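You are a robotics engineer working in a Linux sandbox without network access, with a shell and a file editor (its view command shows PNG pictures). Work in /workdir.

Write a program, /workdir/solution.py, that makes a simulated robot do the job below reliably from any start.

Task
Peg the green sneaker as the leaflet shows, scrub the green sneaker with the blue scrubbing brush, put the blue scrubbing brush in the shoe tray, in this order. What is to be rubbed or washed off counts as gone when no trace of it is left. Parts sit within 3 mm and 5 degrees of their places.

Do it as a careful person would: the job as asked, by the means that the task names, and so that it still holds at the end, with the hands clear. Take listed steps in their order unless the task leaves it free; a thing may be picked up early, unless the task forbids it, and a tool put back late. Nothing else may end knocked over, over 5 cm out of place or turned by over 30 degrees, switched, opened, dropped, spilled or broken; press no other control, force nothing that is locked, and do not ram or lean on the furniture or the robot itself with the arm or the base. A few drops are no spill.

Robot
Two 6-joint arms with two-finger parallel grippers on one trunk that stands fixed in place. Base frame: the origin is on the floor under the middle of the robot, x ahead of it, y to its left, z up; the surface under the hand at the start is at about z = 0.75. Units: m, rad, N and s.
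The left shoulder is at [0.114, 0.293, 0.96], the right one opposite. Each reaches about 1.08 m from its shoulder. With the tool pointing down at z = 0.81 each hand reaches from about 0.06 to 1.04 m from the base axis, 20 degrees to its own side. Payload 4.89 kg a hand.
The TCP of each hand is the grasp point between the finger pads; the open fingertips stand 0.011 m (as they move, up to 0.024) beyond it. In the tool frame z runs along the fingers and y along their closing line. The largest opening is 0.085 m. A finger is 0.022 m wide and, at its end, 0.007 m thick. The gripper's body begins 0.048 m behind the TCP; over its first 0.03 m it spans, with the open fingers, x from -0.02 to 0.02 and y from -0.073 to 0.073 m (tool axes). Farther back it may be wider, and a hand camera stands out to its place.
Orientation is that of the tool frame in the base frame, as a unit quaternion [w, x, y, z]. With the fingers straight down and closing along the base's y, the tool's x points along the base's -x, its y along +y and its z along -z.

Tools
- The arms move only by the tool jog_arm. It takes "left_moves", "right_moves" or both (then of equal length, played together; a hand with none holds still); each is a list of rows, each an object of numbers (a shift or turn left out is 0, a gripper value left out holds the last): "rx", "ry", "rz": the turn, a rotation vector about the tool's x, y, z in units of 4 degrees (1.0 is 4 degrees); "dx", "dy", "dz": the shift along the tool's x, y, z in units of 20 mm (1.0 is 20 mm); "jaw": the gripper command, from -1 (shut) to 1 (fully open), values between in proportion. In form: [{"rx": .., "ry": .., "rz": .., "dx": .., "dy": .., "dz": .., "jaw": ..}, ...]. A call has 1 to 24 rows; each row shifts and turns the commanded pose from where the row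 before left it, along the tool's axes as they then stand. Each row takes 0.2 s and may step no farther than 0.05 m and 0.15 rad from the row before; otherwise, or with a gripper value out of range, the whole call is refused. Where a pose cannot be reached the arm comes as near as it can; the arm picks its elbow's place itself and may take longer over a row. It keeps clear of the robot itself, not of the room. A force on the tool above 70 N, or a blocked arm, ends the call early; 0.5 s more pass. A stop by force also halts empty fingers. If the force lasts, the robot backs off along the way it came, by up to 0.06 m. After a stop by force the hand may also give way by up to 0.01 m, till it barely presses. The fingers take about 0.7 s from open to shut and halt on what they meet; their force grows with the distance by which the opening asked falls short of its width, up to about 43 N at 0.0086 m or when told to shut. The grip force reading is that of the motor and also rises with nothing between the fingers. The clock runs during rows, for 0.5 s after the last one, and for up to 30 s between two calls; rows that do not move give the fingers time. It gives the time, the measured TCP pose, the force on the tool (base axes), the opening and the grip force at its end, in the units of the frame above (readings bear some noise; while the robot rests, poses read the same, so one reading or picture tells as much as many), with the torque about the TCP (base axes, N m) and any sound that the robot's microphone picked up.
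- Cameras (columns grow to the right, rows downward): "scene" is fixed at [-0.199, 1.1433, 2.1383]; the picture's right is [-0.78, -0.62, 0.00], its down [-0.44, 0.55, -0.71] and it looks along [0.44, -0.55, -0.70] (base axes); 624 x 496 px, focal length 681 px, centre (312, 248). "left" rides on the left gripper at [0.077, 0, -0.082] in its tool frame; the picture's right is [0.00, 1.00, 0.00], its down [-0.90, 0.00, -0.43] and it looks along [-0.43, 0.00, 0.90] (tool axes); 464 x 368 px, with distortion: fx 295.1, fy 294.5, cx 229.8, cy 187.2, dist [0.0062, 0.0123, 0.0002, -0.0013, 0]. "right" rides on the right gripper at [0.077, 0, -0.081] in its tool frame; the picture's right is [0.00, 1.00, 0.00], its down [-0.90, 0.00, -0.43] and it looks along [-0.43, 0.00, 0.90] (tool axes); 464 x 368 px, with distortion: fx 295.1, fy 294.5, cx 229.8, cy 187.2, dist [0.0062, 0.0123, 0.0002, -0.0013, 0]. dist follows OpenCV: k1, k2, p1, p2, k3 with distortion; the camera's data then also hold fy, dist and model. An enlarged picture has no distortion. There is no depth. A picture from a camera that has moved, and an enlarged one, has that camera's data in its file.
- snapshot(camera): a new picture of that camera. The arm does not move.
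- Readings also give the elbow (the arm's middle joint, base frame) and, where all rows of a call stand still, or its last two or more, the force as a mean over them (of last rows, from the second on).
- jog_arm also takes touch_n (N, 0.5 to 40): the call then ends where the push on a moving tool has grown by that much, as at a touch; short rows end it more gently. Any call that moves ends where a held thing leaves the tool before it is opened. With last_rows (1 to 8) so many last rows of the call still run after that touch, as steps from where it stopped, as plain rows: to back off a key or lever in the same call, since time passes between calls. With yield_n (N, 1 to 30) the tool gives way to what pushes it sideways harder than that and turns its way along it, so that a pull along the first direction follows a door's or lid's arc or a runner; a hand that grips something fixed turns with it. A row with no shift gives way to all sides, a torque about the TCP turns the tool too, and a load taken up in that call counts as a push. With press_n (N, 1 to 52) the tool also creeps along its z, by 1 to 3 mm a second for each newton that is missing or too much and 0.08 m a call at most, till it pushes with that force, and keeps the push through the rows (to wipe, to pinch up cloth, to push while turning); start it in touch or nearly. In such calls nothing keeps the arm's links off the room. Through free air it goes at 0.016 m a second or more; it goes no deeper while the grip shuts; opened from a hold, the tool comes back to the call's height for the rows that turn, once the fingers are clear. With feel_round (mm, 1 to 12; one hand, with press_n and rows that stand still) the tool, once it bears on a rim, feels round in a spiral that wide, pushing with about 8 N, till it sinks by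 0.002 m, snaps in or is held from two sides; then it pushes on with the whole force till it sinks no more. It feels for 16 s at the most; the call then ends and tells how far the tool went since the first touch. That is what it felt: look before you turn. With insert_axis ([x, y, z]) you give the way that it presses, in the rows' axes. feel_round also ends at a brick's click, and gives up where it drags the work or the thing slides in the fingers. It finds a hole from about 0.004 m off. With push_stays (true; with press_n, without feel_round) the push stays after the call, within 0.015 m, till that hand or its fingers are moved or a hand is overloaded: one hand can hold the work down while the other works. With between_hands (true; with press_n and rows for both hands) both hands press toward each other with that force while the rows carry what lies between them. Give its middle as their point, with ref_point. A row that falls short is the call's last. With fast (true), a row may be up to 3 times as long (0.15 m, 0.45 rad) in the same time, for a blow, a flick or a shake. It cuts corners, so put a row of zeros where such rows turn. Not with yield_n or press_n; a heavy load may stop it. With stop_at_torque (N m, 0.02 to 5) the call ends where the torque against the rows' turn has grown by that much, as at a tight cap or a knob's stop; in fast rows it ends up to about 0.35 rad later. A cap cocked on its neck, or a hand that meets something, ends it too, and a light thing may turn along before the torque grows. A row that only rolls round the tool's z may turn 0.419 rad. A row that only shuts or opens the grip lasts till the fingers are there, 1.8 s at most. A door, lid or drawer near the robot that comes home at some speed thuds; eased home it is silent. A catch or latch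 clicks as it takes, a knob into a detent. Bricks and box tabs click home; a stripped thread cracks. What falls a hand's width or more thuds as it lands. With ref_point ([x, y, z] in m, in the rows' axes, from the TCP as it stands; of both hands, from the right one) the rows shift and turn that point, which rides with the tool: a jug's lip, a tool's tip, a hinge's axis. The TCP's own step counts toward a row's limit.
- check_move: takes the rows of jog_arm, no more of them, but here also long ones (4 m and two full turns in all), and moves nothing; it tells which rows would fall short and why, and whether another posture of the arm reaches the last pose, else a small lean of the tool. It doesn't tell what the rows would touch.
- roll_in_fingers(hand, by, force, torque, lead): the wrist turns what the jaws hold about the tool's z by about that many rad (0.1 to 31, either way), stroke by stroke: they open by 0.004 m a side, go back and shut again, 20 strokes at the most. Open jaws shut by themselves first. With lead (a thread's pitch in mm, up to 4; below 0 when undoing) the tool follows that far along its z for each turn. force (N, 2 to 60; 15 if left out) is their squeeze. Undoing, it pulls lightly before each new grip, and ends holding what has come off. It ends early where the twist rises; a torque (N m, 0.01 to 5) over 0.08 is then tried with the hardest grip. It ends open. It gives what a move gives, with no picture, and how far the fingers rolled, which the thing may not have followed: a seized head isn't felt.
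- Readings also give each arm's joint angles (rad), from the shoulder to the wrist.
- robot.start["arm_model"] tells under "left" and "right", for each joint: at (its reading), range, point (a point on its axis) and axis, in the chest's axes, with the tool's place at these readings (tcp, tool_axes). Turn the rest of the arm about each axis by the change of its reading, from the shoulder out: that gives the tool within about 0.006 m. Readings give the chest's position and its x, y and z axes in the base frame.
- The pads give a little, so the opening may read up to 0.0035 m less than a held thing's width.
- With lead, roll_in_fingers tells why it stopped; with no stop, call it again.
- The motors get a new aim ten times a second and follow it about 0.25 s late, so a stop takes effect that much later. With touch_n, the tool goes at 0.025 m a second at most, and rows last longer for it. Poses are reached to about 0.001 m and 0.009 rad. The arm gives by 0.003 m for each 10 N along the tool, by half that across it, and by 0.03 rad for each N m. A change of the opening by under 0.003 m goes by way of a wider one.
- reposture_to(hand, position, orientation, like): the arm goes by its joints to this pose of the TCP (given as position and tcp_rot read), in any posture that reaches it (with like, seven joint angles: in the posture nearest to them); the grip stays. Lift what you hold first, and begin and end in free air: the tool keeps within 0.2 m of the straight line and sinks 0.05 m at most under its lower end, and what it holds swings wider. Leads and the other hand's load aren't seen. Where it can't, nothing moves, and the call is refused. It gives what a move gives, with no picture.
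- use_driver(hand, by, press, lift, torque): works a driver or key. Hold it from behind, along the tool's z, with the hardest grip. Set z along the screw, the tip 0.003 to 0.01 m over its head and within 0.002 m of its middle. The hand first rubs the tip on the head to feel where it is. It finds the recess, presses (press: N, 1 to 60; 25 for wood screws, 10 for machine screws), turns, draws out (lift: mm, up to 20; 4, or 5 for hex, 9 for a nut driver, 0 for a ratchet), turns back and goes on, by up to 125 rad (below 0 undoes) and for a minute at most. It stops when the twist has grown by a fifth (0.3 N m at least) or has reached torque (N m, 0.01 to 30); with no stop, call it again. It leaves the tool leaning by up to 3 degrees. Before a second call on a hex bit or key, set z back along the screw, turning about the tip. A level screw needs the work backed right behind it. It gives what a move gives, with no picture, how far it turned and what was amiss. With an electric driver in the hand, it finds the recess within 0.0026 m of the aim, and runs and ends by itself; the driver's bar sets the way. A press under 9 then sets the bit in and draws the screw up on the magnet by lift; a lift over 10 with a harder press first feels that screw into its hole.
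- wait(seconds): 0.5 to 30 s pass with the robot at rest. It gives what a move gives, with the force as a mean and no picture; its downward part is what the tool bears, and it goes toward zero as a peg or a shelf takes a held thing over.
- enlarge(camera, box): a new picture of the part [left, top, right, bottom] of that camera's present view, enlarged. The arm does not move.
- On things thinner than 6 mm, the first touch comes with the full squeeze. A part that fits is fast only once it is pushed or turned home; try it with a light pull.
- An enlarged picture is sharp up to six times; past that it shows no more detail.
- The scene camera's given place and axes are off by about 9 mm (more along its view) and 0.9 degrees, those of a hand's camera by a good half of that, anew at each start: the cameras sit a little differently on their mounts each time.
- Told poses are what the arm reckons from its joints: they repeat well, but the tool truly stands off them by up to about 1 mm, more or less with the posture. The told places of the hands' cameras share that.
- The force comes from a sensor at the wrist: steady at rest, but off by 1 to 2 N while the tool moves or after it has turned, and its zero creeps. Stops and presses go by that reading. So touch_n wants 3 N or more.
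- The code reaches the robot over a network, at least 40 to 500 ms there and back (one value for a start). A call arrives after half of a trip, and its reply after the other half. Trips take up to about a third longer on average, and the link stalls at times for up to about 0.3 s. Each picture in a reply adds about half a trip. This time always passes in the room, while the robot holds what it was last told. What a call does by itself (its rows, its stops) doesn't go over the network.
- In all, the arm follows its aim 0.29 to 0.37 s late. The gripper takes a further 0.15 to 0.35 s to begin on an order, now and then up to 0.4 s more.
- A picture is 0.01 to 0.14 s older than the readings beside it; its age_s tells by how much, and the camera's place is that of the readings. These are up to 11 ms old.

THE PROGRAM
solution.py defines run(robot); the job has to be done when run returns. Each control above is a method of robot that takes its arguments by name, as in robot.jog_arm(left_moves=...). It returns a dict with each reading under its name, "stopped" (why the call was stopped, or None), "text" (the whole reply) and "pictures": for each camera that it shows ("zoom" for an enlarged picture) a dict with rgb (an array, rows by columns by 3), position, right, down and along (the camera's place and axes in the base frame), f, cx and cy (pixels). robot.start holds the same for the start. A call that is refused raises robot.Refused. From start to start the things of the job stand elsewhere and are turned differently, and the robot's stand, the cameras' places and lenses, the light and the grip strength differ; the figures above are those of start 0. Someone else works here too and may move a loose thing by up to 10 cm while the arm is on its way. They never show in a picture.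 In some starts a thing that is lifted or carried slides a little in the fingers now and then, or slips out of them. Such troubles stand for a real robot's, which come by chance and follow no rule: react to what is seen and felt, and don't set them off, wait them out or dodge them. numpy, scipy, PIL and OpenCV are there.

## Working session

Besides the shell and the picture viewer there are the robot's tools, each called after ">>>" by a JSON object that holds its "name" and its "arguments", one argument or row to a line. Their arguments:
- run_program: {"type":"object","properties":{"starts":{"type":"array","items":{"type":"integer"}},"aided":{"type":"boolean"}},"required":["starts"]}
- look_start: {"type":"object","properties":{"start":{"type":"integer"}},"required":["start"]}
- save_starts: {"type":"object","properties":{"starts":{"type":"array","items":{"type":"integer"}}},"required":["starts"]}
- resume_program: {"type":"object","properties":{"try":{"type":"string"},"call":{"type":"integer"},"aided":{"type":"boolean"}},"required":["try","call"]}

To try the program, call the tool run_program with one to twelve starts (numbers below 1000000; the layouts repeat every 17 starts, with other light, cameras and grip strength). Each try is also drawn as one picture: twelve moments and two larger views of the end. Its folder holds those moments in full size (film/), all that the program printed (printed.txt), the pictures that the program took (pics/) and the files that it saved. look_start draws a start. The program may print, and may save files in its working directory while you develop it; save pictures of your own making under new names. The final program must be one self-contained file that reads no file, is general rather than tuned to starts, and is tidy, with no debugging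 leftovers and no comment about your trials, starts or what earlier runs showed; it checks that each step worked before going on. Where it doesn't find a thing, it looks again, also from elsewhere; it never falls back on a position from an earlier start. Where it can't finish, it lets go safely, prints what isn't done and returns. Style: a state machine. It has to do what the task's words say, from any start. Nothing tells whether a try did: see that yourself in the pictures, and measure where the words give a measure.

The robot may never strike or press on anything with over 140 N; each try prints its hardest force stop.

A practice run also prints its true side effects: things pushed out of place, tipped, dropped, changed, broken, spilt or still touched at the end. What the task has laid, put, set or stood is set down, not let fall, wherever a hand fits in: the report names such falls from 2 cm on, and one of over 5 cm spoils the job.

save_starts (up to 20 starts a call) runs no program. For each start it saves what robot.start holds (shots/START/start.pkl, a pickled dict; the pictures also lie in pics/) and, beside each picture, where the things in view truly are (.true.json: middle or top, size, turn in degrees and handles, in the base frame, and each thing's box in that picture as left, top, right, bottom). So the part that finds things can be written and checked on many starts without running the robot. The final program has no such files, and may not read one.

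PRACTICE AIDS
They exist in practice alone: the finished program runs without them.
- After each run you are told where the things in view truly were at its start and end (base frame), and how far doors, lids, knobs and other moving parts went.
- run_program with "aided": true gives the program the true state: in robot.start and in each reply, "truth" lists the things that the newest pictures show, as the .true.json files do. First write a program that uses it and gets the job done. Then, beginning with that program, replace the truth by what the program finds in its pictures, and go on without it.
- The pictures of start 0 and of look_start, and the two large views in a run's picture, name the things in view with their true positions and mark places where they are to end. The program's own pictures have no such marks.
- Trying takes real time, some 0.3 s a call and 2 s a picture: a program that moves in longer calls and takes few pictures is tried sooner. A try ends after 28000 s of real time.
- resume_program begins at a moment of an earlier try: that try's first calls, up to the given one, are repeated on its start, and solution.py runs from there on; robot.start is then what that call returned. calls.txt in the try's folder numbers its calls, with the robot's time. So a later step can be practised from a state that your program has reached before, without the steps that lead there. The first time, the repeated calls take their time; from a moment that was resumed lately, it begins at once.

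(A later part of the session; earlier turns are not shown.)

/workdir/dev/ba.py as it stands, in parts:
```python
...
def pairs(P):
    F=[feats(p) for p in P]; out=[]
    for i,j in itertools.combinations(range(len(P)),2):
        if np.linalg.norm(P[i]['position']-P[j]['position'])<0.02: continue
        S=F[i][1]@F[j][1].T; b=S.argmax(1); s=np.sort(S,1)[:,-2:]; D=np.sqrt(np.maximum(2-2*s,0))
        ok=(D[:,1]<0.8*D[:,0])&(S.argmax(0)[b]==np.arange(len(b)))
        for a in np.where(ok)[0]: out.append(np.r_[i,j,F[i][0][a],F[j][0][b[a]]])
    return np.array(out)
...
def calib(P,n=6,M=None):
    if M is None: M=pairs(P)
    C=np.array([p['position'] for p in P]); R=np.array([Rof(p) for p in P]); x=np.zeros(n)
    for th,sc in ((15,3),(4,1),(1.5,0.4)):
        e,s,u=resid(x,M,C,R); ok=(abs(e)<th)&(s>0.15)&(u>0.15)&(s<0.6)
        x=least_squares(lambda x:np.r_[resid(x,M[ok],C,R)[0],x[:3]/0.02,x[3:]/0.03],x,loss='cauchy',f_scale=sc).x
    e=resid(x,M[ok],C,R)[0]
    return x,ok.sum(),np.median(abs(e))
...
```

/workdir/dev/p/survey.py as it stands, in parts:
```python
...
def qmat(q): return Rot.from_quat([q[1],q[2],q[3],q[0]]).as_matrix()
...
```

>>> {"name": "run_program", "arguments": {
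  "starts": [18,19,20,21,22,23,24,26,28,29,32,33],
  "aided": true
}}

```text
start 18: the program ran to its end; ended at 40 s after 40 calls; force stops 0; side effects: none; picture: runs/012_start18/film.png
truly, at the start (base frame, m): scrubbing cradle middle [0.597, 0.117, 0.779], turned -90.0 degrees; rest bar middle [0.781, 0.22, 0.763], turned 0.0 degrees; rest bar middle [0.835, 0.22, 0.763], turned 0.0 degrees; holding peg middle [0.887, 0.285, 0.802], turned -90.0 degrees; holding peg middle [0.887, 0.22, 0.802], turned -90.0 degrees; holding peg middle [0.887, 0.155, 0.802], turned -90.0 degrees; green sneaker middle [0.652, 0.47, 0.804], turned 0.0 degrees; blue scrubbing brush middle [0.565, -0.399, 0.765], turned -123.0 degrees; worn stud middle [0.593, 0.813, 0.91], turned -90.0 degrees; worn stud middle [0.643, 0.813, 0.91], turned -90.0 degrees; black-bristled shoe brush middle [0.781, 0.019, 0.768], turned -108.0 degrees; new stud middle [0.578, 0.623, 0.776], turned -90.0 degrees; new stud middle [0.578, 0.677, 0.776], turned -90.0 degrees; new stud middle [0.632, 0.623, 0.776], turned -90.0 degrees; new stud middle [0.632, 0.677, 0.776], turned -90.0 degrees; stud block middle [0.605, 0.65, 0.759], turned -90.0 degrees
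truly, at the end (base frame, m): scrubbing cradle middle [0.597, 0.117, 0.779], turned -90.0 degrees; rest bar middle [0.781, 0.22, 0.763], turned 0.0 degrees; rest bar middle [0.835, 0.22, 0.763], turned 0.0 degrees; holding peg middle [0.887, 0.285, 0.802], turned -90.0 degrees; holding peg middle [0.887, 0.22, 0.802], turned -90.0 degrees; holding peg middle [0.887, 0.155, 0.802], turned -90.0 degrees; green sneaker middle [0.652, 0.47, 0.804], turned 0.0 degrees; blue scrubbing brush middle [0.565, -0.399, 0.765], turned -123.0 degrees; soap pump middle [0.699, -0.498, 0.912], slid to -0.0 (shut 0.0, open 0.01); pump top middle [0.698, -0.494, 0.823], turned -90.0 degrees; peg board middle [0.836, 0.22, 0.763], turned -90.0 degrees; soap pump bottle middle [0.698, -0.494, 0.813], turned -90.0 degrees; red water dipper middle [0.596, -0.673, 0.812], turned -129.0 degrees; cradle leaflet middle [1.037, 0.316, 0.883], turned -89.0 degrees; white spray cap middle [0.789, -0.532, 0.867], turned -102.0 degrees; clear spray cap middle [0.792, -0.489, 0.848], turned -90.0 degrees
truly, parts that move: soap pump slides from 0 (shut) to 10 (open) mm: -0 at the start, -0 to -0 on the way, -0 at the end; white cleaner spray button slides from 0 (shut) to 4 (open) mm: -0 at the start, -0 to -0 on the way, -0 at the end
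wall 1797978738.034859
t 40.1 wall 1797978826.9374278

start 19: the program ran to its end; ended at 64 s after 40 calls; force stops 0; side effects: none; picture: runs/012_start19/film.png
truly, at the start (base frame, m): scrubbing cradle middle [0.656, -0.026, 0.779], turned -92.0 degrees; rest bar middle [0.831, 0.07, 0.763], turned 0.0 degrees; rest bar middle [0.885, 0.07, 0.763], turned 0.0 degrees; holding peg middle [0.937, 0.135, 0.802], turned -90.0 degrees; holding peg middle [0.937, 0.07, 0.802], turned -90.0 degrees; holding peg middle [0.937, 0.005, 0.802], turned -90.0 degrees; green sneaker middle [0.71, 0.296, 0.804], turned 0.0 degrees; blue scrubbing brush middle [0.609, -0.554, 0.765], turned -101.0 degrees; black-bristled shoe brush middle [0.831, -0.131, 0.768], turned -108.0 degrees; right red sneaker middle [0.785, -0.397, 0.801], turned -41.0 degrees; brass wire brush middle [0.822, -0.301, 0.76], turned -83.0 degrees; worn stud middle [0.643, 0.663, 0.91], turned -90.0 degrees; black detail brush middle [0.845, -0.324, 0.76], turned -85.0 degrees; new stud middle [0.628, 0.473, 0.776], turned -90.0 degrees; worn stud middle [0.693, 0.663, 0.91], turned -90.0 degrees; new stud middle [0.628, 0.527, 0.776], turned -90.0 degrees
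truly, at the end (base frame, m): scrubbing cradle middle [0.656, -0.026, 0.779], turned -92.0 degrees; rest bar middle [0.831, 0.07, 0.763], turned 0.0 degrees; rest bar middle [0.885, 0.07, 0.763], turned 0.0 degrees; holding peg middle [0.937, 0.135, 0.802], turned -90.0 degrees; holding peg middle [0.937, 0.07, 0.802], turned -90.0 degrees; holding peg middle [0.937, 0.005, 0.802], turned -90.0 degrees; green sneaker middle [0.71, 0.296, 0.804], turned 0.0 degrees; blue scrubbing brush middle [0.609, -0.554, 0.765], turned -101.0 degrees; soap pump middle [0.749, -0.648, 0.912], slid to -0.0 (shut 0.0, open 0.01); pump top middle [0.748, -0.644, 0.823], turned -90.0 degrees; peg board middle [0.886, 0.07, 0.763], turned -90.0 degrees; red water dipper middle [0.631, -0.805, 0.812], turned -125.0 degrees; soap pump bottle middle [0.748, -0.644, 0.813], turned -90.0 degrees; cradle leaflet middle [1.073, 0.194, 0.883], turned -89.0 degrees; white spray cap middle [0.839, -0.682, 0.867], turned -102.0 degrees; black-bristled shoe brush middle [0.831, -0.131, 0.768], turned -108.0 degrees
truly, parts that move: soap pump slides from 0 (shut) to 10 (open) mm: -0 at the start, -0 to -0 on the way, -0 at the end
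wall 1797978887.717673
t 62.6 wall 1797978989.8400037

start 20: the program ran to its end; ended at 47 s after 40 calls; force stops 0; side effects: none; picture: runs/012_start20/film.png
truly, at the start (base frame, m): scrubbing cradle middle [0.66, 0.119, 0.779], turned -90.0 degrees; rest bar middle [0.831, 0.22, 0.763], turned 0.0 degrees; rest bar middle [0.885, 0.22, 0.763], turned 0.0 degrees; holding peg middle [0.937, 0.285, 0.802], turned -90.0 degrees; holding peg middle [0.937, 0.22, 0.802], turned -90.0 degrees; holding peg middle [0.937, 0.155, 0.802], turned -90.0 degrees; green sneaker middle [0.708, 0.464, 0.804], turned 2.0 degrees; blue scrubbing brush middle [0.565, -0.317, 0.765], turned 89.0 degrees
truly, at the end (base frame, m): scrubbing cradle middle [0.66, 0.119, 0.779], turned -90.0 degrees; rest bar middle [0.831, 0.22, 0.763], turned 0.0 degrees; rest bar middle [0.885, 0.22, 0.763], turned 0.0 degrees; holding peg middle [0.937, 0.285, 0.802], turned -90.0 degrees; holding peg middle [0.937, 0.22, 0.802], turned -90.0 degrees; holding peg middle [0.937, 0.155, 0.802], turned -90.0 degrees; green sneaker middle [0.708, 0.464, 0.804], turned 2.0 degrees; blue scrubbing brush middle [0.565, -0.317, 0.765], turned 89.0 degrees; peg board middle [0.886, 0.22, 0.763], turned -90.0 degrees; soap pump middle [0.749, -0.498, 0.912], slid to -0.0 (shut 0.0, open 0.01); pump top middle [0.748, -0.494, 0.823], turned -90.0 degrees; cradle leaflet middle [1.079, 0.328, 0.883], turned -92.0 degrees; black-bristled shoe brush middle [0.831, 0.02, 0.768], turned -108.0 degrees; soap pump bottle middle [0.748, -0.494, 0.813], turned -90.0 degrees; right red sneaker middle [0.785, -0.246, 0.801], turned -41.0 degrees; left black boot middle [1.026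, 0.003, 0.835], turned 1.0 degrees
truly, parts that move: soap pump slides from 0 (shut) to 10 (open) mm: -0 at the start, -0 to -0 on the way, -0 at the end
wall 1797978813.975401
t 46.8 wall 1797978907.5205078

start 21: the program ran to its end; ended at 47 s after 40 calls; force stops 0; side effects: none; picture: runs/012_start21/film.png
truly, at the start (base frame, m): scrubbing cradle middle [0.565, 0.015, 0.779], turned -90.0 degrees; rest bar middle [0.729, 0.118, 0.763], turned 0.0 degrees; rest bar middle [0.783, 0.118, 0.763], turned 0.0 degrees; holding peg middle [0.835, 0.183, 0.802], turned -90.0 degrees; holding peg middle [0.835, 0.118, 0.802], turned -90.0 degrees; holding peg middle [0.836, 0.053, 0.802], turned -90.0 degrees; green sneaker middle [0.593, 0.352, 0.804], turned 2.0 degrees; blue scrubbing brush middle [0.523, -0.496, 0.765], turned -111.0 degrees; new stud middle [0.528, 0.523, 0.776], turned -90.0 degrees; new stud middle [0.582, 0.523, 0.776], turned -90.0 degrees; shoe tray middle [0.593, 0.352, 0.756], turned -88.0 degrees; black-bristled shoe brush middle [0.731, -0.081, 0.768], turned -108.0 degrees; new stud middle [0.528, 0.577, 0.776], turned -90.0 degrees; new stud middle [0.582, 0.577, 0.776], turned -90.0 degrees; stud block middle [0.555, 0.55, 0.759], turned -90.0 degrees
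truly, at the end (base frame, m): scrubbing cradle middle [0.565, 0.015, 0.779], turned -90.0 degrees; rest bar middle [0.729, 0.118, 0.763], turned 0.0 degrees; rest bar middle [0.783, 0.118, 0.763], turned 0.0 degrees; holding peg middle [0.835, 0.183, 0.802], turned -90.0 degrees; holding peg middle [0.835, 0.118, 0.802], turned -90.0 degrees; holding peg middle [0.836, 0.053, 0.802], turned -90.0 degrees; green sneaker middle [0.593, 0.352, 0.804], turned 2.0 degrees; blue scrubbing brush middle [0.523, -0.496, 0.765], turned -111.0 degrees; soap pump middle [0.649, -0.598, 0.912], slid to -0.0 (shut 0.0, open 0.01); pump top middle [0.648, -0.594, 0.823], turned -90.0 degrees; peg board middle [0.784, 0.118, 0.763], turned -90.0 degrees; soap pump bottle middle [0.648, -0.594, 0.813], turned -90.0 degrees; red water dipper middle [0.541, -0.793, 0.812], turned -116.0 degrees; white cleaner spray button middle [0.742, -0.589, 0.856], slid to -0.0 (shut 0.0, open 0.004); white spray cap middle [0.739, -0.632, 0.867], turned -102.0 degrees; clear spray cap middle [0.742, -0.589, 0.848], turned -90.0 degrees
truly, parts that move: soap pump slides from 0 (shut) to 10 (open) mm: -0 at the start, -0 to -0 on the way, -0 at the end; white cleaner spray button slides from 0 (shut) to 4 (open) mm: -0 at the start, -0 to -0 on the way, -0 at the end
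wall 1797978735.7523472
t 46.4 wall 1797978831.3464844

start 22: the program ran to its end; ended at 47 s after 40 calls; force stops 0; side effects: none; picture: runs/012_start22/film.png
truly, at the start (base frame, m): scrubbing cradle middle [0.565, 0.015, 0.779], turned -90.0 degrees; rest bar middle [0.736, 0.116, 0.763], turned 4.0 degrees; rest bar middle [0.79, 0.12, 0.763], turned 4.0 degrees; holding peg middle [0.837, 0.188, 0.802], turned -86.0 degrees; holding peg middle [0.842, 0.123, 0.802], turned -86.0 degrees; holding peg middle [0.846, 0.059, 0.802], turned -86.0 degrees; green sneaker middle [0.61, 0.346, 0.804], turned 0.0 degrees; blue scrubbing brush middle [0.515, -0.5, 0.765], turned -109.0 degrees; new stud middle [0.528, 0.523, 0.776], turned -90.0 degrees; shoe tray middle [0.61, 0.345, 0.756], turned -90.0 degrees; new stud middle [0.582, 0.523, 0.776], turned -90.0 degrees; new stud middle [0.528, 0.577, 0.776], turned -90.0 degrees; stud block middle [0.555, 0.55, 0.759], turned -90.0 degrees; new stud middle [0.582, 0.577, 0.776], turned -90.0 degrees; worn stud middle [0.543, 0.713, 0.91], turned -90.0 degrees; worn stud middle [0.593, 0.713, 0.91], turned -90.0 degrees
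truly, at the end (base frame, m): scrubbing cradle middle [0.565, 0.015, 0.779], turned -90.0 degrees; rest bar middle [0.736, 0.116, 0.763], turned 4.0 degrees; rest bar middle [0.79, 0.12, 0.763], turned 4.0 degrees; holding peg middle [0.837, 0.188, 0.802], turned -86.0 degrees; holding peg middle [0.842, 0.123, 0.802], turned -86.0 degrees; holding peg middle [0.846, 0.059, 0.802], turned -86.0 degrees; green sneaker middle [0.61, 0.346, 0.804], turned 0.0 degrees; blue scrubbing brush middle [0.515, -0.5, 0.765], turned -109.0 degrees; soap pump middle [0.649, -0.598, 0.912], slid to -0.0 (shut 0.0, open 0.01); pump top middle [0.648, -0.594, 0.823], turned -90.0 degrees; peg board middle [0.791, 0.12, 0.763], turned -86.0 degrees; soap pump bottle middle [0.648, -0.594, 0.813], turned -90.0 degrees; red water dipper middle [0.526, -0.753, 0.812], turned -127.0 degrees; cradle leaflet middle [0.99, 0.23, 0.883], turned -90.0 degrees; white spray cap middle [0.739, -0.632, 0.867], turned -102.0 degrees; white cleaner spray button middle [0.742, -0.589, 0.856], slid to -0.0 (shut 0.0, open 0.004)
truly, parts that move: soap pump slides from 0 (shut) to 10 (open) mm: -0 at the start, -0 to -0 on the way, -0 at the end; white cleaner spray button slides from 0 (shut) to 4 (open) mm: -0 at the start, -0 to -0 on the way, -0 at the end
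wall 1797978886.8830504
t 46.7 wall 1797978974.826394

start 23: the program ran to its end; ended at 44 s after 40 calls; force stops 0; side effects: none; picture: runs/012_start23/film.png
truly, at the start (base frame, m): scrubbing cradle middle [0.615, -0.035, 0.779], turned -90.0 degrees; rest bar middle [0.771, 0.063, 0.763], turned 4.0 degrees; rest bar middle [0.825, 0.067, 0.763], turned 4.0 degrees; holding peg middle [0.873, 0.135, 0.802], turned -86.0 degrees; holding peg middle [0.877, 0.07, 0.802], turned -86.0 degrees; holding peg middle [0.881, 0.005, 0.802], turned -86.0 degrees; green sneaker middle [0.648, 0.303, 0.804], turned -2.0 degrees; blue scrubbing brush middle [0.559, -0.533, 0.765], turned -105.0 degrees; new stud middle [0.578, 0.473, 0.776], turned -90.0 degrees; new stud middle [0.632, 0.473, 0.776], turned -90.0 degrees; new stud middle [0.578, 0.527, 0.776], turned -90.0 degrees; shoe tray middle [0.648, 0.302, 0.756], turned -92.0 degrees; worn stud middle [0.593, 0.663, 0.91], turned -90.0 degrees; stud block middle [0.605, 0.5, 0.759], turned -90.0 degrees; new stud middle [0.632, 0.527, 0.776], turned -90.0 degrees; worn stud middle [0.643, 0.663, 0.91], turned -90.0 degrees
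truly, at the end (base frame, m): scrubbing cradle middle [0.615, -0.035, 0.779], turned -90.0 degrees; rest bar middle [0.771, 0.063, 0.763], turned 4.0 degrees; rest bar middle [0.825, 0.067, 0.763], turned 4.0 degrees; holding peg middle [0.873, 0.135, 0.802], turned -86.0 degrees; holding peg middle [0.877, 0.07, 0.802], turned -86.0 degrees; holding peg middle [0.881, 0.005, 0.802], turned -86.0 degrees; green sneaker middle [0.648, 0.303, 0.804], turned -2.0 degrees; blue scrubbing brush middle [0.559, -0.533, 0.765], turned -105.0 degrees; soap pump middle [0.699, -0.648, 0.912], slid to -0.0 (shut 0.0, open 0.01); pump top middle [0.698, -0.644, 0.823], turned -90.0 degrees; peg board middle [0.826, 0.067, 0.763], turned -86.0 degrees; soap pump bottle middle [0.698, -0.644, 0.813], turned -90.0 degrees; red water dipper middle [0.609, -0.848, 0.812], turned -114.0 degrees; white cleaner spray button middle [0.792, -0.639, 0.856], slid to -0.0 (shut 0.0, open 0.004); black-bristled shoe brush middle [0.781, -0.131, 0.768], turned -108.0 degrees; clear spray cap middle [0.792, -0.639, 0.848], turned -90.0 degrees
truly, parts that move: soap pump slides from 0 (shut) to 10 (open) mm: -0 at the start, -0 to -0 on the way, -0 at the end; white cleaner spray button slides from 0 (shut) to 4 (open) mm: -0 at the start, -0 to -0 on the way, -0 at the end
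wall 1797978814.293824
t 43.8 wall 1797978903.7350261

start 24: the program ran to its end; ended at 48 s after 40 calls; force stops 0; side effects: none; picture: runs/012_start24/film.png
truly, at the start (base frame, m): scrubbing cradle middle [0.615, 0.065, 0.779], turned -90.0 degrees; rest bar middle [0.785, 0.166, 0.763], turned 0.0 degrees; rest bar middle [0.839, 0.166, 0.763], turned 0.0 degrees; holding peg middle [0.891, 0.232, 0.802], turned -90.0 degrees; holding peg middle [0.891, 0.167, 0.802], turned -90.0 degrees; holding peg middle [0.892, 0.102, 0.802], turned -90.0 degrees; green sneaker middle [0.66, 0.396, 0.804], turned 0.0 degrees; blue scrubbing brush middle [0.584, -0.448, 0.765], turned -110.0 degrees; new stud middle [0.578, 0.573, 0.776], turned -90.0 degrees; shoe tray middle [0.66, 0.395, 0.756], turned -90.0 degrees; new stud middle [0.632, 0.573, 0.776], turned -90.0 degrees; new stud middle [0.578, 0.627, 0.776], turned -90.0 degrees
truly, at the end (base frame, m): scrubbing cradle middle [0.615, 0.065, 0.779], turned -90.0 degrees; rest bar middle [0.785, 0.166, 0.763], turned 0.0 degrees; rest bar middle [0.839, 0.166, 0.763], turned 0.0 degrees; holding peg middle [0.891, 0.232, 0.802], turned -90.0 degrees; holding peg middle [0.891, 0.167, 0.802], turned -90.0 degrees; holding peg middle [0.892, 0.102, 0.802], turned -90.0 degrees; green sneaker middle [0.66, 0.396, 0.804], turned 0.0 degrees; blue scrubbing brush middle [0.584, -0.448, 0.765], turned -110.0 degrees; soap pump middle [0.699, -0.548, 0.912], slid to -0.0 (shut 0.0, open 0.01); pump top middle [0.698, -0.544, 0.823], turned -90.0 degrees; soap pump bottle middle [0.698, -0.544, 0.813], turned -90.0 degrees; peg board middle [0.84, 0.166, 0.763], turned -90.0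 degrees; red water dipper middle [0.603, -0.737, 0.812], turned -117.0 degrees; white cleaner spray button middle [0.792, -0.539, 0.856], slid to -0.0 (shut 0.0, open 0.004); white spray cap middle [0.789, -0.582, 0.867], turned -102.0 degrees; clear spray cap middle [0.792, -0.539, 0.848], turned -90.0 degrees
truly, parts that move: soap pump slides from 0 (shut) to 10 (open) mm: -0 at the start, -0 to -0 on the way, -0 at the end; white cleaner spray button slides from 0 (shut) to 4 (open) mm: -0 at the start, -0 to -0 on the way, -0 at the end
wall 1797978886.25454
t 47.9 wall 1797978973.313141

start 26: the program ran to its end; ended at 55 s after 40 calls; force stops 0; side effects: none; picture: runs/012_start26/film.png
truly, at the start (base frame, m): scrubbing cradle middle [0.551, 0.167, 0.779], turned -90.0 degrees; rest bar middle [0.727, 0.246, 0.763], turned -176.0 degrees; rest bar middle [0.795, 0.27, 0.763], turned 1.0 degrees; holding peg middle [0.847, 0.336, 0.802], turned -89.0 degrees; holding peg middle [0.847, 0.271, 0.802], turned -89.0 degrees; holding peg middle [0.848, 0.206, 0.802], turned -89.0 degrees; green sneaker middle [0.593, 0.52, 0.804], turned -1.0 degrees; blue scrubbing brush middle [0.539, -0.353, 0.765], turned -111.0 degrees; new stud middle [0.528, 0.673, 0.776], turned -90.0 degrees; new stud middle [0.528, 0.727, 0.776], turned -90.0 degrees; shoe tray middle [0.593, 0.519, 0.756], turned -91.0 degrees; new stud middle [0.582, 0.673, 0.776], turned -90.0 degrees; stud block middle [0.555, 0.7, 0.759], turned -90.0 degrees; new stud middle [0.582, 0.727, 0.776], turned -90.0 degrees; black-bristled shoe brush middle [0.731, 0.069, 0.768], turned -108.0 degrees; right red sneaker middle [0.685, -0.197, 0.801], turned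 -41.0 degrees
truly, at the end (base frame, m): scrubbing cradle middle [0.551, 0.167, 0.779], turned -90.0 degrees; rest bar middle [0.727, 0.246, 0.763], turned -176.0 degrees; rest bar middle [0.795, 0.27, 0.763], turned 1.0 degrees; holding peg middle [0.847, 0.336, 0.802], turned -89.0 degrees; holding peg middle [0.847, 0.271, 0.802], turned -89.0 degrees; holding peg middle [0.848, 0.206, 0.802], turned -89.0 degrees; green sneaker middle [0.593, 0.52, 0.804], turned -1.0 degrees; blue scrubbing brush middle [0.539, -0.353, 0.765], turned -111.0 degrees; soap pump middle [0.649, -0.448, 0.912], slid to -0.0 (shut 0.0, open 0.01); pump top middle [0.648, -0.444, 0.823], turned -90.0 degrees; soap pump bottle middle [0.648, -0.444, 0.813], turned -90.0 degrees; peg board middle [0.796, 0.27, 0.763], turned -89.0 degrees; red water dipper middle [0.564, -0.599, 0.812], turned -113.0 degrees; cradle leaflet middle [0.988, 0.361, 0.883], turned -92.0 degrees; white spray cap middle [0.739, -0.482, 0.867], turned -102.0 degrees; clear spray cap middle [0.742, -0.439, 0.848], turned -90.0 degrees
truly, parts that move: soap pump slides from 0 (shut) to 10 (open) mm: -0 at the start, -0 to -0 on the way, -0 at the end; white cleaner spray button slides from 0 (shut) to 4 (open) mm: -0 at the start, -0 to -0 on the way, -0 at the end
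wall 1797978886.6274724
t 54.0 wall 1797978981.9297292

start 28: the program ran to its end; ended at 44 s after 40 calls; force stops 0; side effects: none; picture: runs/012_start28/film.png
truly, at the start (base frame, m): scrubbing cradle middle [0.588, 0.075, 0.779], turned -90.0 degrees; rest bar middle [0.769, 0.173, 0.763], turned -3.0 degrees; rest bar middle [0.823, 0.17, 0.763], turned -3.0 degrees; holding peg middle [0.878, 0.231, 0.802], turned -93.0 degrees; holding peg middle [0.875, 0.167, 0.802], turned -93.0 degrees; holding peg middle [0.871, 0.102, 0.802], turned -93.0 degrees; green sneaker middle [0.652, 0.401, 0.804], turned 180.0 degrees; blue scrubbing brush middle [0.594, -0.424, 0.765], turned -86.0 degrees; shoe tray top [0.651, 0.402, 0.754], turned 90.0 degrees; new stud middle [0.632, 0.573, 0.776], turned -90.0 degrees; new stud middle [0.578, 0.573, 0.776], turned -90.0 degrees; shoe tray middle [0.651, 0.402, 0.756], turned 90.0 degrees; new stud middle [0.632, 0.627, 0.776], turned -90.0 degrees; new stud middle [0.578, 0.627, 0.776], turned -90.0 degrees; stud block middle [0.605, 0.6, 0.759], turned -90.0 degrees
truly, at the end (base frame, m): scrubbing cradle middle [0.588, 0.075, 0.779], turned -90.0 degrees; rest bar middle [0.769, 0.173, 0.763], turned -3.0 degrees; rest bar middle [0.823, 0.17, 0.763], turned -3.0 degrees; holding peg middle [0.878, 0.231, 0.802], turned -93.0 degrees; holding peg middle [0.875, 0.167, 0.802], turned -93.0 degrees; holding peg middle [0.871, 0.102, 0.802], turned -93.0 degrees; green sneaker middle [0.652, 0.401, 0.804], turned 180.0 degrees; blue scrubbing brush middle [0.594, -0.424, 0.765], turned -86.0 degrees; shoe tray top [0.651, 0.402, 0.754], turned 90.0 degrees; soap pump middle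 [0.699, -0.548, 0.912], slid to -0.0 (shut 0.0, open 0.01); pump top middle [0.698, -0.544, 0.823], turned -90.0 degrees; soap pump bottle middle [0.698, -0.544, 0.813], turned -90.0 degrees; peg board middle [0.823, 0.17, 0.763], turned -93.0 degrees; white cleaner spray button middle [0.792, -0.539, 0.856], slid to -0.0 (shut 0.0, open 0.004); clear spray cap middle [0.792, -0.539, 0.848], turned -90.0 degrees; white spray cap middle [0.789, -0.582, 0.867], turned -102.0 degrees
truly, parts that move: soap pump slides from 0 (shut) to 10 (open) mm: -0 at the start, -0 to -0 on the way, -0 at the end; white cleaner spray button slides from 0 (shut) to 4 (open) mm: -0 at the start, -0 to -0 on the way, -0 at the end
wall 1797978735.9842217
t 43.3 wall 1797978828.7522557

start 29: the program ran to its end; ended at 51 s after 40 calls; force stops 0; side effects: none; picture: runs/012_start29/film.png
truly, at the start (base frame, m): scrubbing cradle middle [0.557, 0.119, 0.779], turned -88.0 degrees; rest bar middle [0.731, 0.22, 0.763], turned 0.0 degrees; rest bar middle [0.785, 0.22, 0.763], turned 0.0 degrees; holding peg middle [0.837, 0.285, 0.802], turned -90.0 degrees; holding peg middle [0.837, 0.22, 0.802], turned -90.0 degrees; holding peg middle [0.837, 0.155, 0.802], turned -90.0 degrees; green sneaker middle [0.604, 0.448, 0.804], turned 2.0 degrees; blue scrubbing brush middle [0.537, -0.401, 0.765], turned -108.0 degrees; new stud middle [0.582, 0.623, 0.776], turned -90.0 degrees; new stud middle [0.528, 0.623, 0.776], turned -90.0 degrees; new stud middle [0.582, 0.677, 0.776], turned -90.0 degrees; new stud middle [0.528, 0.677, 0.776], turned -90.0 degrees; stud block middle [0.555, 0.65, 0.759], turned -90.0 degrees; shoe tray middle [0.604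, 0.447, 0.756], turned -88.0 degrees; rugby boot middle [0.57, 0.892, 0.859], turned -90.0 degrees
truly, at the end (base frame, m): scrubbing cradle middle [0.557, 0.119, 0.779], turned -88.0 degrees; rest bar middle [0.731, 0.22, 0.763], turned 0.0 degrees; rest bar middle [0.785, 0.22, 0.763], turned 0.0 degrees; holding peg middle [0.837, 0.285, 0.802], turned -90.0 degrees; holding peg middle [0.837, 0.22, 0.802], turned -90.0 degrees; holding peg middle [0.837, 0.155, 0.802], turned -90.0 degrees; green sneaker middle [0.604, 0.448, 0.804], turned 2.0 degrees; blue scrubbing brush middle [0.537, -0.401, 0.765], turned -108.0 degrees; soap pump middle [0.649, -0.498, 0.912], slid to -0.0 (shut 0.0, open 0.01); pump top middle [0.648, -0.494, 0.823], turned -90.0 degrees; soap pump bottle middle [0.648, -0.494, 0.813], turned -90.0 degrees; peg board middle [0.786, 0.22, 0.763], turned -90.0 degrees; red water dipper middle [0.534, -0.652, 0.812], turned -128.0 degrees; cradle leaflet middle [0.978, 0.306, 0.883], turned -88.0 degrees; white spray cap middle [0.739, -0.532, 0.867], turned -102.0 degrees; white cleaner spray button middle [0.742, -0.489, 0.856], slid to -0.0 (shut 0.0, open 0.004)
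truly, parts that move: soap pump slides from 0 (shut) to 10 (open) mm: -0 at the start, -0 to -0 on the way, -0 at the end; white cleaner spray button slides from 0 (shut) to 4 (open) mm: -0 at the start, -0 to -0 on the way, -0 at the end
wall 1797978813.1638715
t 50.8 wall 1797978911.2198992

start 32: the program ran to its end; ended at 49 s after 40 calls; force stops 0; side effects: none; picture: runs/012_start32/film.png
truly, at the start (base frame, m): scrubbing cradle middle [0.665, 0.165, 0.779], turned -90.0 degrees; rest bar middle [0.83, 0.272, 0.763], turned -3.0 degrees; rest bar middle [0.884, 0.27, 0.763], turned -3.0 degrees; holding peg middle [0.939, 0.333, 0.802], turned -93.0 degrees; holding peg middle [0.936, 0.268, 0.802], turned -93.0 degrees; holding peg middle [0.933, 0.203, 0.802], turned -93.0 degrees; green sneaker middle [0.71, 0.504, 0.804], turned 0.0 degrees; blue scrubbing brush middle [0.569, -0.286, 0.765], turned 91.0 degrees; new stud middle [0.628, 0.673, 0.776], turned -90.0 degrees; shoe tray middle [0.711, 0.503, 0.756], turned -90.0 degrees; new stud middle [0.682, 0.673, 0.776], turned -90.0 degrees; new stud middle [0.628, 0.727, 0.776], turned -90.0 degrees; stud block middle [0.655, 0.7, 0.759], turned -90.0 degrees; new stud middle [0.682, 0.727, 0.776], turned -90.0 degrees
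truly, at the end (base frame, m): scrubbing cradle middle [0.665, 0.165, 0.779], turned -90.0 degrees; rest bar middle [0.83, 0.272, 0.763], turned -3.0 degrees; rest bar middle [0.884, 0.27, 0.763], turned -3.0 degrees; holding peg middle [0.939, 0.333, 0.802], turned -93.0 degrees; holding peg middle [0.936, 0.268, 0.802], turned -93.0 degrees; holding peg middle [0.933, 0.203, 0.802], turned -93.0 degrees; green sneaker middle [0.71, 0.504, 0.804], turned 0.0 degrees; blue scrubbing brush middle [0.569, -0.286, 0.765], turned 91.0 degrees; peg board middle [0.884, 0.27, 0.763], turned -93.0 degrees; soap pump middle [0.749, -0.448, 0.912], slid to -0.0 (shut 0.0, open 0.01); pump top middle [0.748, -0.444, 0.823], turned -90.0 degrees; cradle leaflet middle [1.083, 0.368, 0.883], turned -91.0 degrees; soap pump bottle middle [0.748, -0.444, 0.813], turned -90.0 degrees; black-bristled shoe brush middle [0.831, 0.069, 0.768], turned -108.0 degrees; right red sneaker middle [0.785, -0.197, 0.801], turned -41.0 degrees; red water dipper middle [0.635, -0.615, 0.812], turned -118.0 degrees
truly, parts that move: soap pump slides from 0 (shut) to 10 (open) mm: -0 at the start, -0 to -0 on the way, -0 at the end
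wall 1797978813.5883787
t 48.2 wall 1797978910.2520537

start 33: the program ran to its end; ended at 44 s after 40 calls; force stops 0; side effects: none; picture: runs/012_start33/film.png
truly, at the start (base frame, m): scrubbing cradle middle [0.614, 0.117, 0.779], turned -90.0 degrees; rest bar middle [0.765, 0.22, 0.763], turned -1.0 degrees; rest bar middle [0.819, 0.219, 0.763], turned -1.0 degrees; holding peg middle [0.871, 0.284, 0.802], turned -91.0 degrees; holding peg middle [0.871, 0.219, 0.802], turned -91.0 degrees; holding peg middle [0.87, 0.154, 0.802], turned -91.0 degrees; green sneaker middle [0.653, 0.453, 0.804], turned -2.0 degrees; blue scrubbing brush middle [0.571, -0.398, 0.765], turned -109.0 degrees; worn stud middle [0.593, 0.813, 0.91], turned -90.0 degrees; worn stud middle [0.643, 0.813, 0.91], turned -90.0 degrees; right red sneaker middle [0.735, -0.247, 0.801], turned -41.0 degrees; black-bristled shoe brush middle [0.781, 0.019, 0.768], turned -108.0 degrees; brass wire brush middle [0.772, -0.151, 0.76], turned -83.0 degrees; new stud middle [0.578, 0.623, 0.776], turned -90.0 degrees; worn stud middle [0.592, 0.869, 0.91], turned -90.0 degrees; black detail brush middle [0.795, -0.174, 0.76], turned -85.0 degrees
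truly, at the end (base frame, m): scrubbing cradle middle [0.614, 0.117, 0.779], turned -90.0 degrees; rest bar middle [0.765, 0.22, 0.763], turned -1.0 degrees; rest bar middle [0.819, 0.219, 0.763], turned -1.0 degrees; holding peg middle [0.871, 0.284, 0.802], turned -91.0 degrees; holding peg middle [0.871, 0.219, 0.802], turned -91.0 degrees; holding peg middle [0.87, 0.154, 0.802], turned -91.0 degrees; green sneaker middle [0.653, 0.453, 0.804], turned -2.0 degrees; blue scrubbing brush middle [0.571, -0.398, 0.765], turned -109.0 degrees; soap pump middle [0.699, -0.498, 0.912], slid to -0.0 (shut 0.0, open 0.01); pump top middle [0.698, -0.494, 0.823], turned -90.0 degrees; peg board middle [0.819, 0.219, 0.763], turned -91.0 degrees; soap pump bottle middle [0.698, -0.494, 0.813], turned -90.0 degrees; red water dipper middle [0.595, -0.698, 0.812], turned -116.0 degrees; cradle leaflet middle [1.031, 0.303, 0.883], turned -93.0 degrees; white spray cap middle [0.789, -0.532, 0.867], turned -102.0 degrees; black-bristled shoe brush middle [0.781, 0.019, 0.768], turned -108.0 degrees
truly, parts that move: soap pump slides from 0 (shut) to 10 (open) mm: -0 at the start, -0 to -0 on the way, -0 at the end; white cleaner spray button slides from 0 (shut) to 4 (open) mm: -0 at the start, -0 to -0 on the way, -0 at the end
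wall 1797978736.2689276
t 44.0 wall 1797978829.217864
```

```bash
cd /workdir; for d in runs/0[12]*; do echo $d $(cat $d/printed.txt | head -8 | cut -c1-100 | tr '\n' ' '); done | tail -12
```

```text
runs/012_start18 wall 1797978738.034859 t 40.1 wall 1797978826.9374278
runs/012_start19 wall 1797978887.717673 t 62.6 wall 1797978989.8400037
runs/012_start20 wall 1797978813.975401 t 46.8 wall 1797978907.5205078
runs/012_start21 wall 1797978735.7523472 t 46.4 wall 1797978831.3464844
runs/012_start22 wall 1797978886.8830504 t 46.7 wall 1797978974.826394
runs/012_start23 wall 1797978814.293824 t 43.8 wall 1797978903.7350261
runs/012_start24 wall 1797978886.25454 t 47.9 wall 1797978973.313141
runs/012_start26 wall 1797978886.6274724 t 54.0 wall 1797978981.9297292
runs/012_start28 wall 1797978735.9842217 t 43.3 wall 1797978828.7522557
runs/012_start29 wall 1797978813.1638715 t 50.8 wall 1797978911.2198992
runs/012_start32 wall 1797978813.5883787 t 48.2 wall 1797978910.2520537
runs/012_start33 wall 1797978736.2689276 t 44.0 wall 1797978829.217864
```

```bash
cd /workdir/dev; cat > data.py <<'E'
import pickle,glob,cv2,numpy as np
def load(d,name='survey.pkl'):
    S=pickle.load(open(d+'/'+name,'rb'))
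    for k,p in S.items():
        if isinstance(p,dict) and 'rgb' in p: p['rgb']=cv2.imdecode(p['rgb'],1)
    return S
SUR=sorted(glob.glob('/workdir/runs/012_start*'))
def mont(ims,cols,out='/tmp/m.png',sc=1):
    ims=[cv2.resize(i if i.ndim==3 else cv2.cvtColor(i,cv2.COLOR_GRAY2RGB),None,fx=sc,fy=sc,interpolation=cv2.INTER_CUBIC if sc>1 else cv2.INTER_AREA) for i in ims]
    h=max(i.shape[0] for i in ims); w=max(i.shape[1] for i in ims); rows=-(-len(ims)//cols)
    M=np.zeros((rows*h,cols*w,3),np.uint8)
    for k,i in enumerate(ims): M[k//cols*h:k//cols*h+i.shape[0],k%cols*w:k%cols*w+i.shape[1]]=i
    cv2.imwrite(out,M[...,::-1])
def things(S,n): return sorted([t for t in S['truth'] if t['name']==n],key=lambda t:t['centre'][0])
E
python3 - <<'E'
from data import *
D=[load(d) for d in SUR]
mont([S['sz']['rgb'][:,40:-40] for S in D],6)
mont([S['o0']['rgb'] for S in D[:6]]+[S['o1']['rgb'] for S in D[6:]],4,'/tmp/m2.png')
print(D[0]['sz']['rgb'].shape)
E
```

```text
(374, 464, 3)
```

View /tmp/m.png

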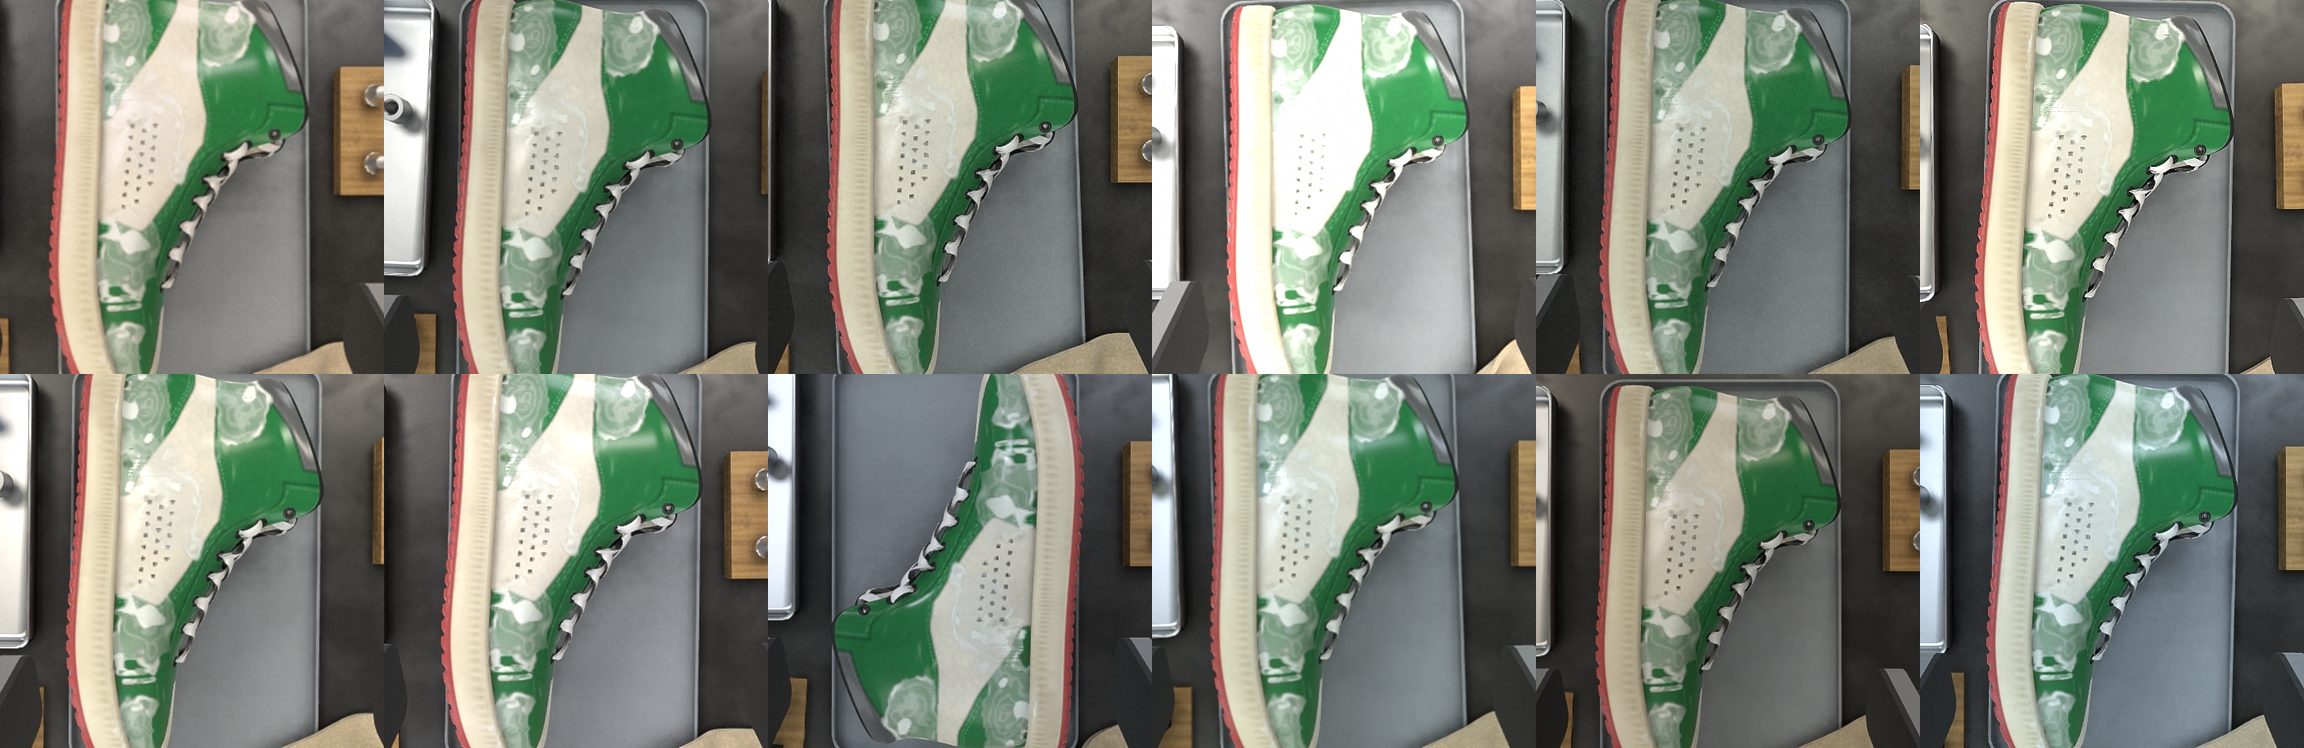

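View /tmp/m2.png

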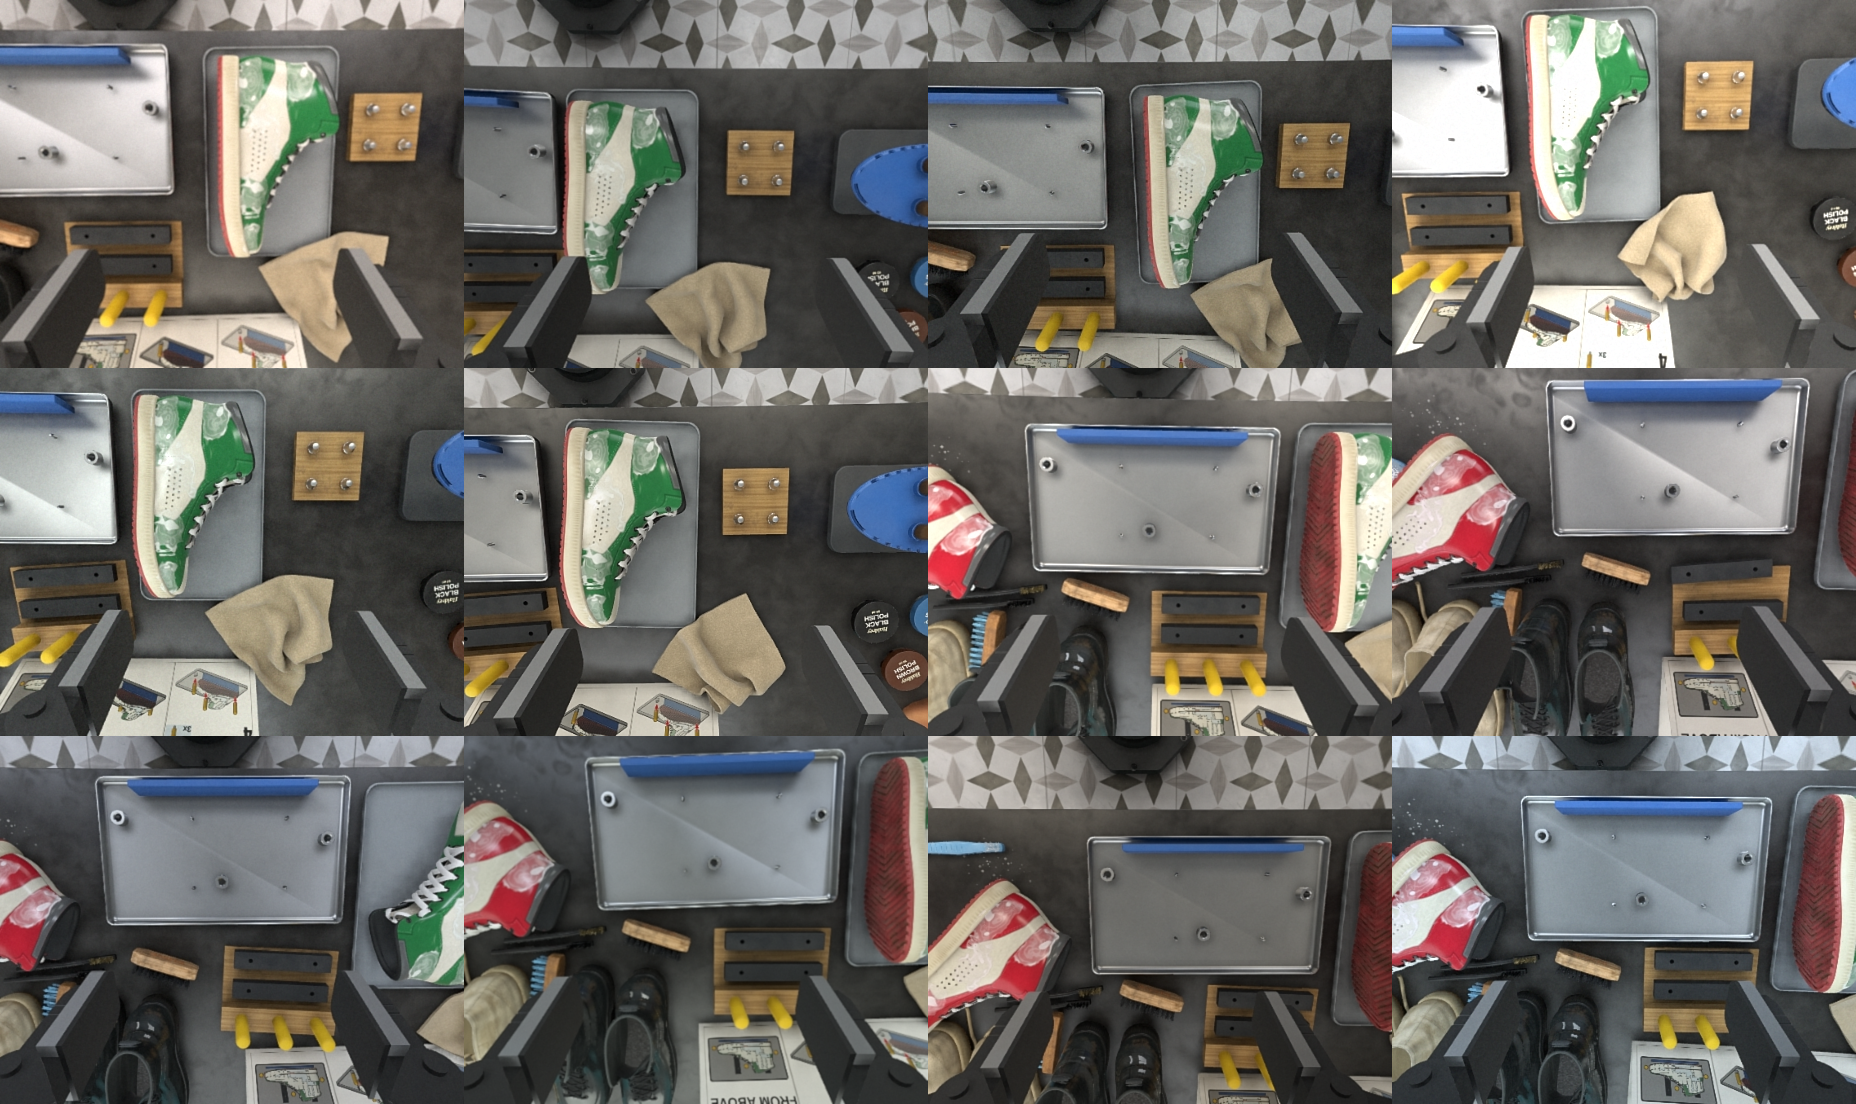

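```bash
cd /workdir/dev; cat > t6.py <<'E'
from data import *
from ba import *
out={}
for d in SUR:
    S=load(d); p=S['s0']; r=p['reading']; Rt=qmat(r['left_tcp_rot'])
    print(d[-7:],'cam',(Rt.T@(p['position']-r['left_position'])*1000).round(1),(Rt.T@p['along']).round(2),'f',round(p['f']))
    names=['o0']+['s%d'%i for i in range(8)]+['o1','c0','c1','c2','r0','r1','r2']
    P=[S[n] for n in names]; M=pairs(P); sc=np.array([1000]*3+[1000]*3)
    x,n,e=calib(P,6,M); print('  all',(x*sc).round(1),n,round(e,2), 'f-free',(calib(P,7,M)[0]*1000).round(1)); out[d]=x
    for sub in ([0,1,2,3,4,5,6,7,8],[0,1,2,3,7,9],[0,9,10,11,12,13,14,15]):
        m=M[np.isin(M[:,0],sub)&np.isin(M[:,1],sub)]
        y,n,e=calib(P,6,m); print('      d',((y-x)*sc).round(1),n,round(e,2))
pickle.dump(out,open('cal.pkl','wb'))
E
time python3 t6.py
```

```text
Traceback (most recent call last):
  File "/workdir/dev/t6.py", line 5, in <module>
    S=load(d); p=S['s0']; r=p['reading']; Rt=qmat(r['left_tcp_rot'])
  File "/workdir/dev/ba.py", line 6, in load
    def load(f): return pickle.load(open(f,'rb'))
                                    ~~~~^^^^^^^^
IsADirectoryError: [Errno 21] Is a directory: '/workdir/runs/012_start18'

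real	0m0.700s
user	0m0.610s
sys	0m0.142s
```

```bash
cd /workdir/dev; sed -i '1,2d' t6.py; sed -i '1i from ba import *\nfrom data import *' t6.py; time python3 t6.py
```

```text
Traceback (most recent call last):
  File "/workdir/dev/t6.py", line 5, in <module>
    S=load(d); p=S['s0']; r=p['reading']; Rt=qmat(r['left_tcp_rot'])
                                                  ~^^^^^^^^^^^^^^^^
KeyError: 'left_tcp_rot'

real	0m0.762s
user	0m0.551s
sys	0m0.084s
```

```bash
cd /workdir/dev; python3 - <<'E'
from data import *
S=load(SUR[0]); print(S['s0']['reading'], S['s0'].keys(), S['sz']['reading'])
E
grep -o "left_position.\{0,80\}" /workdir/runs/012_start18/calls.txt | head -3; head -5 /workdir/runs/012_start18/calls.txt; ls /workdir/runs/012_start18 /workdir/runs/012_start18/pics | head -20; cat /workdir/runs/012_start18/pics/*002*.json | head -c 800
```

```text
{'stopped': None, 'taken': ''} dict_keys(['position', 'right', 'down', 'along', 'f', 'cx', 'cy', 'fy', 'dist', 'model', 'age_s', 'rgb', 'truth', 'reading']) {'stopped': None, '1.51 times; it has an f, cx and cy of its own': ''}
1 2.8 s jog_arm
2 2.9 s snapshot
3 3.0 s snapshot
4 4.6 s jog_arm
5 4.7 s snapshot
/workdir/runs/012_start18:
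calls.txt
film
film.png
pics
printed.txt
solution.py
survey.pkl

/workdir/runs/012_start18/pics:
000_left.json
000_left.png
000_right.json
000_right.png
000_scene.json
000_scene.png
002_left.json
002_left.png
003_right.json
003_right.png
{"position": [0.613, 0.3994, 1.2531], "right": [0.0031, 1.0, -0.0016], "down": [0.9849, -0.0028, 0.1731], "along": [0.1731, -0.0021, -0.9849], "f": 295.1, "cx": 229.8, "cy": 187.2, "fy": 294.5, "dist": [0.0062, 0.0123, 0.0002, -0.0013, 0], "model": "radial", "age_s": 0.106}
```

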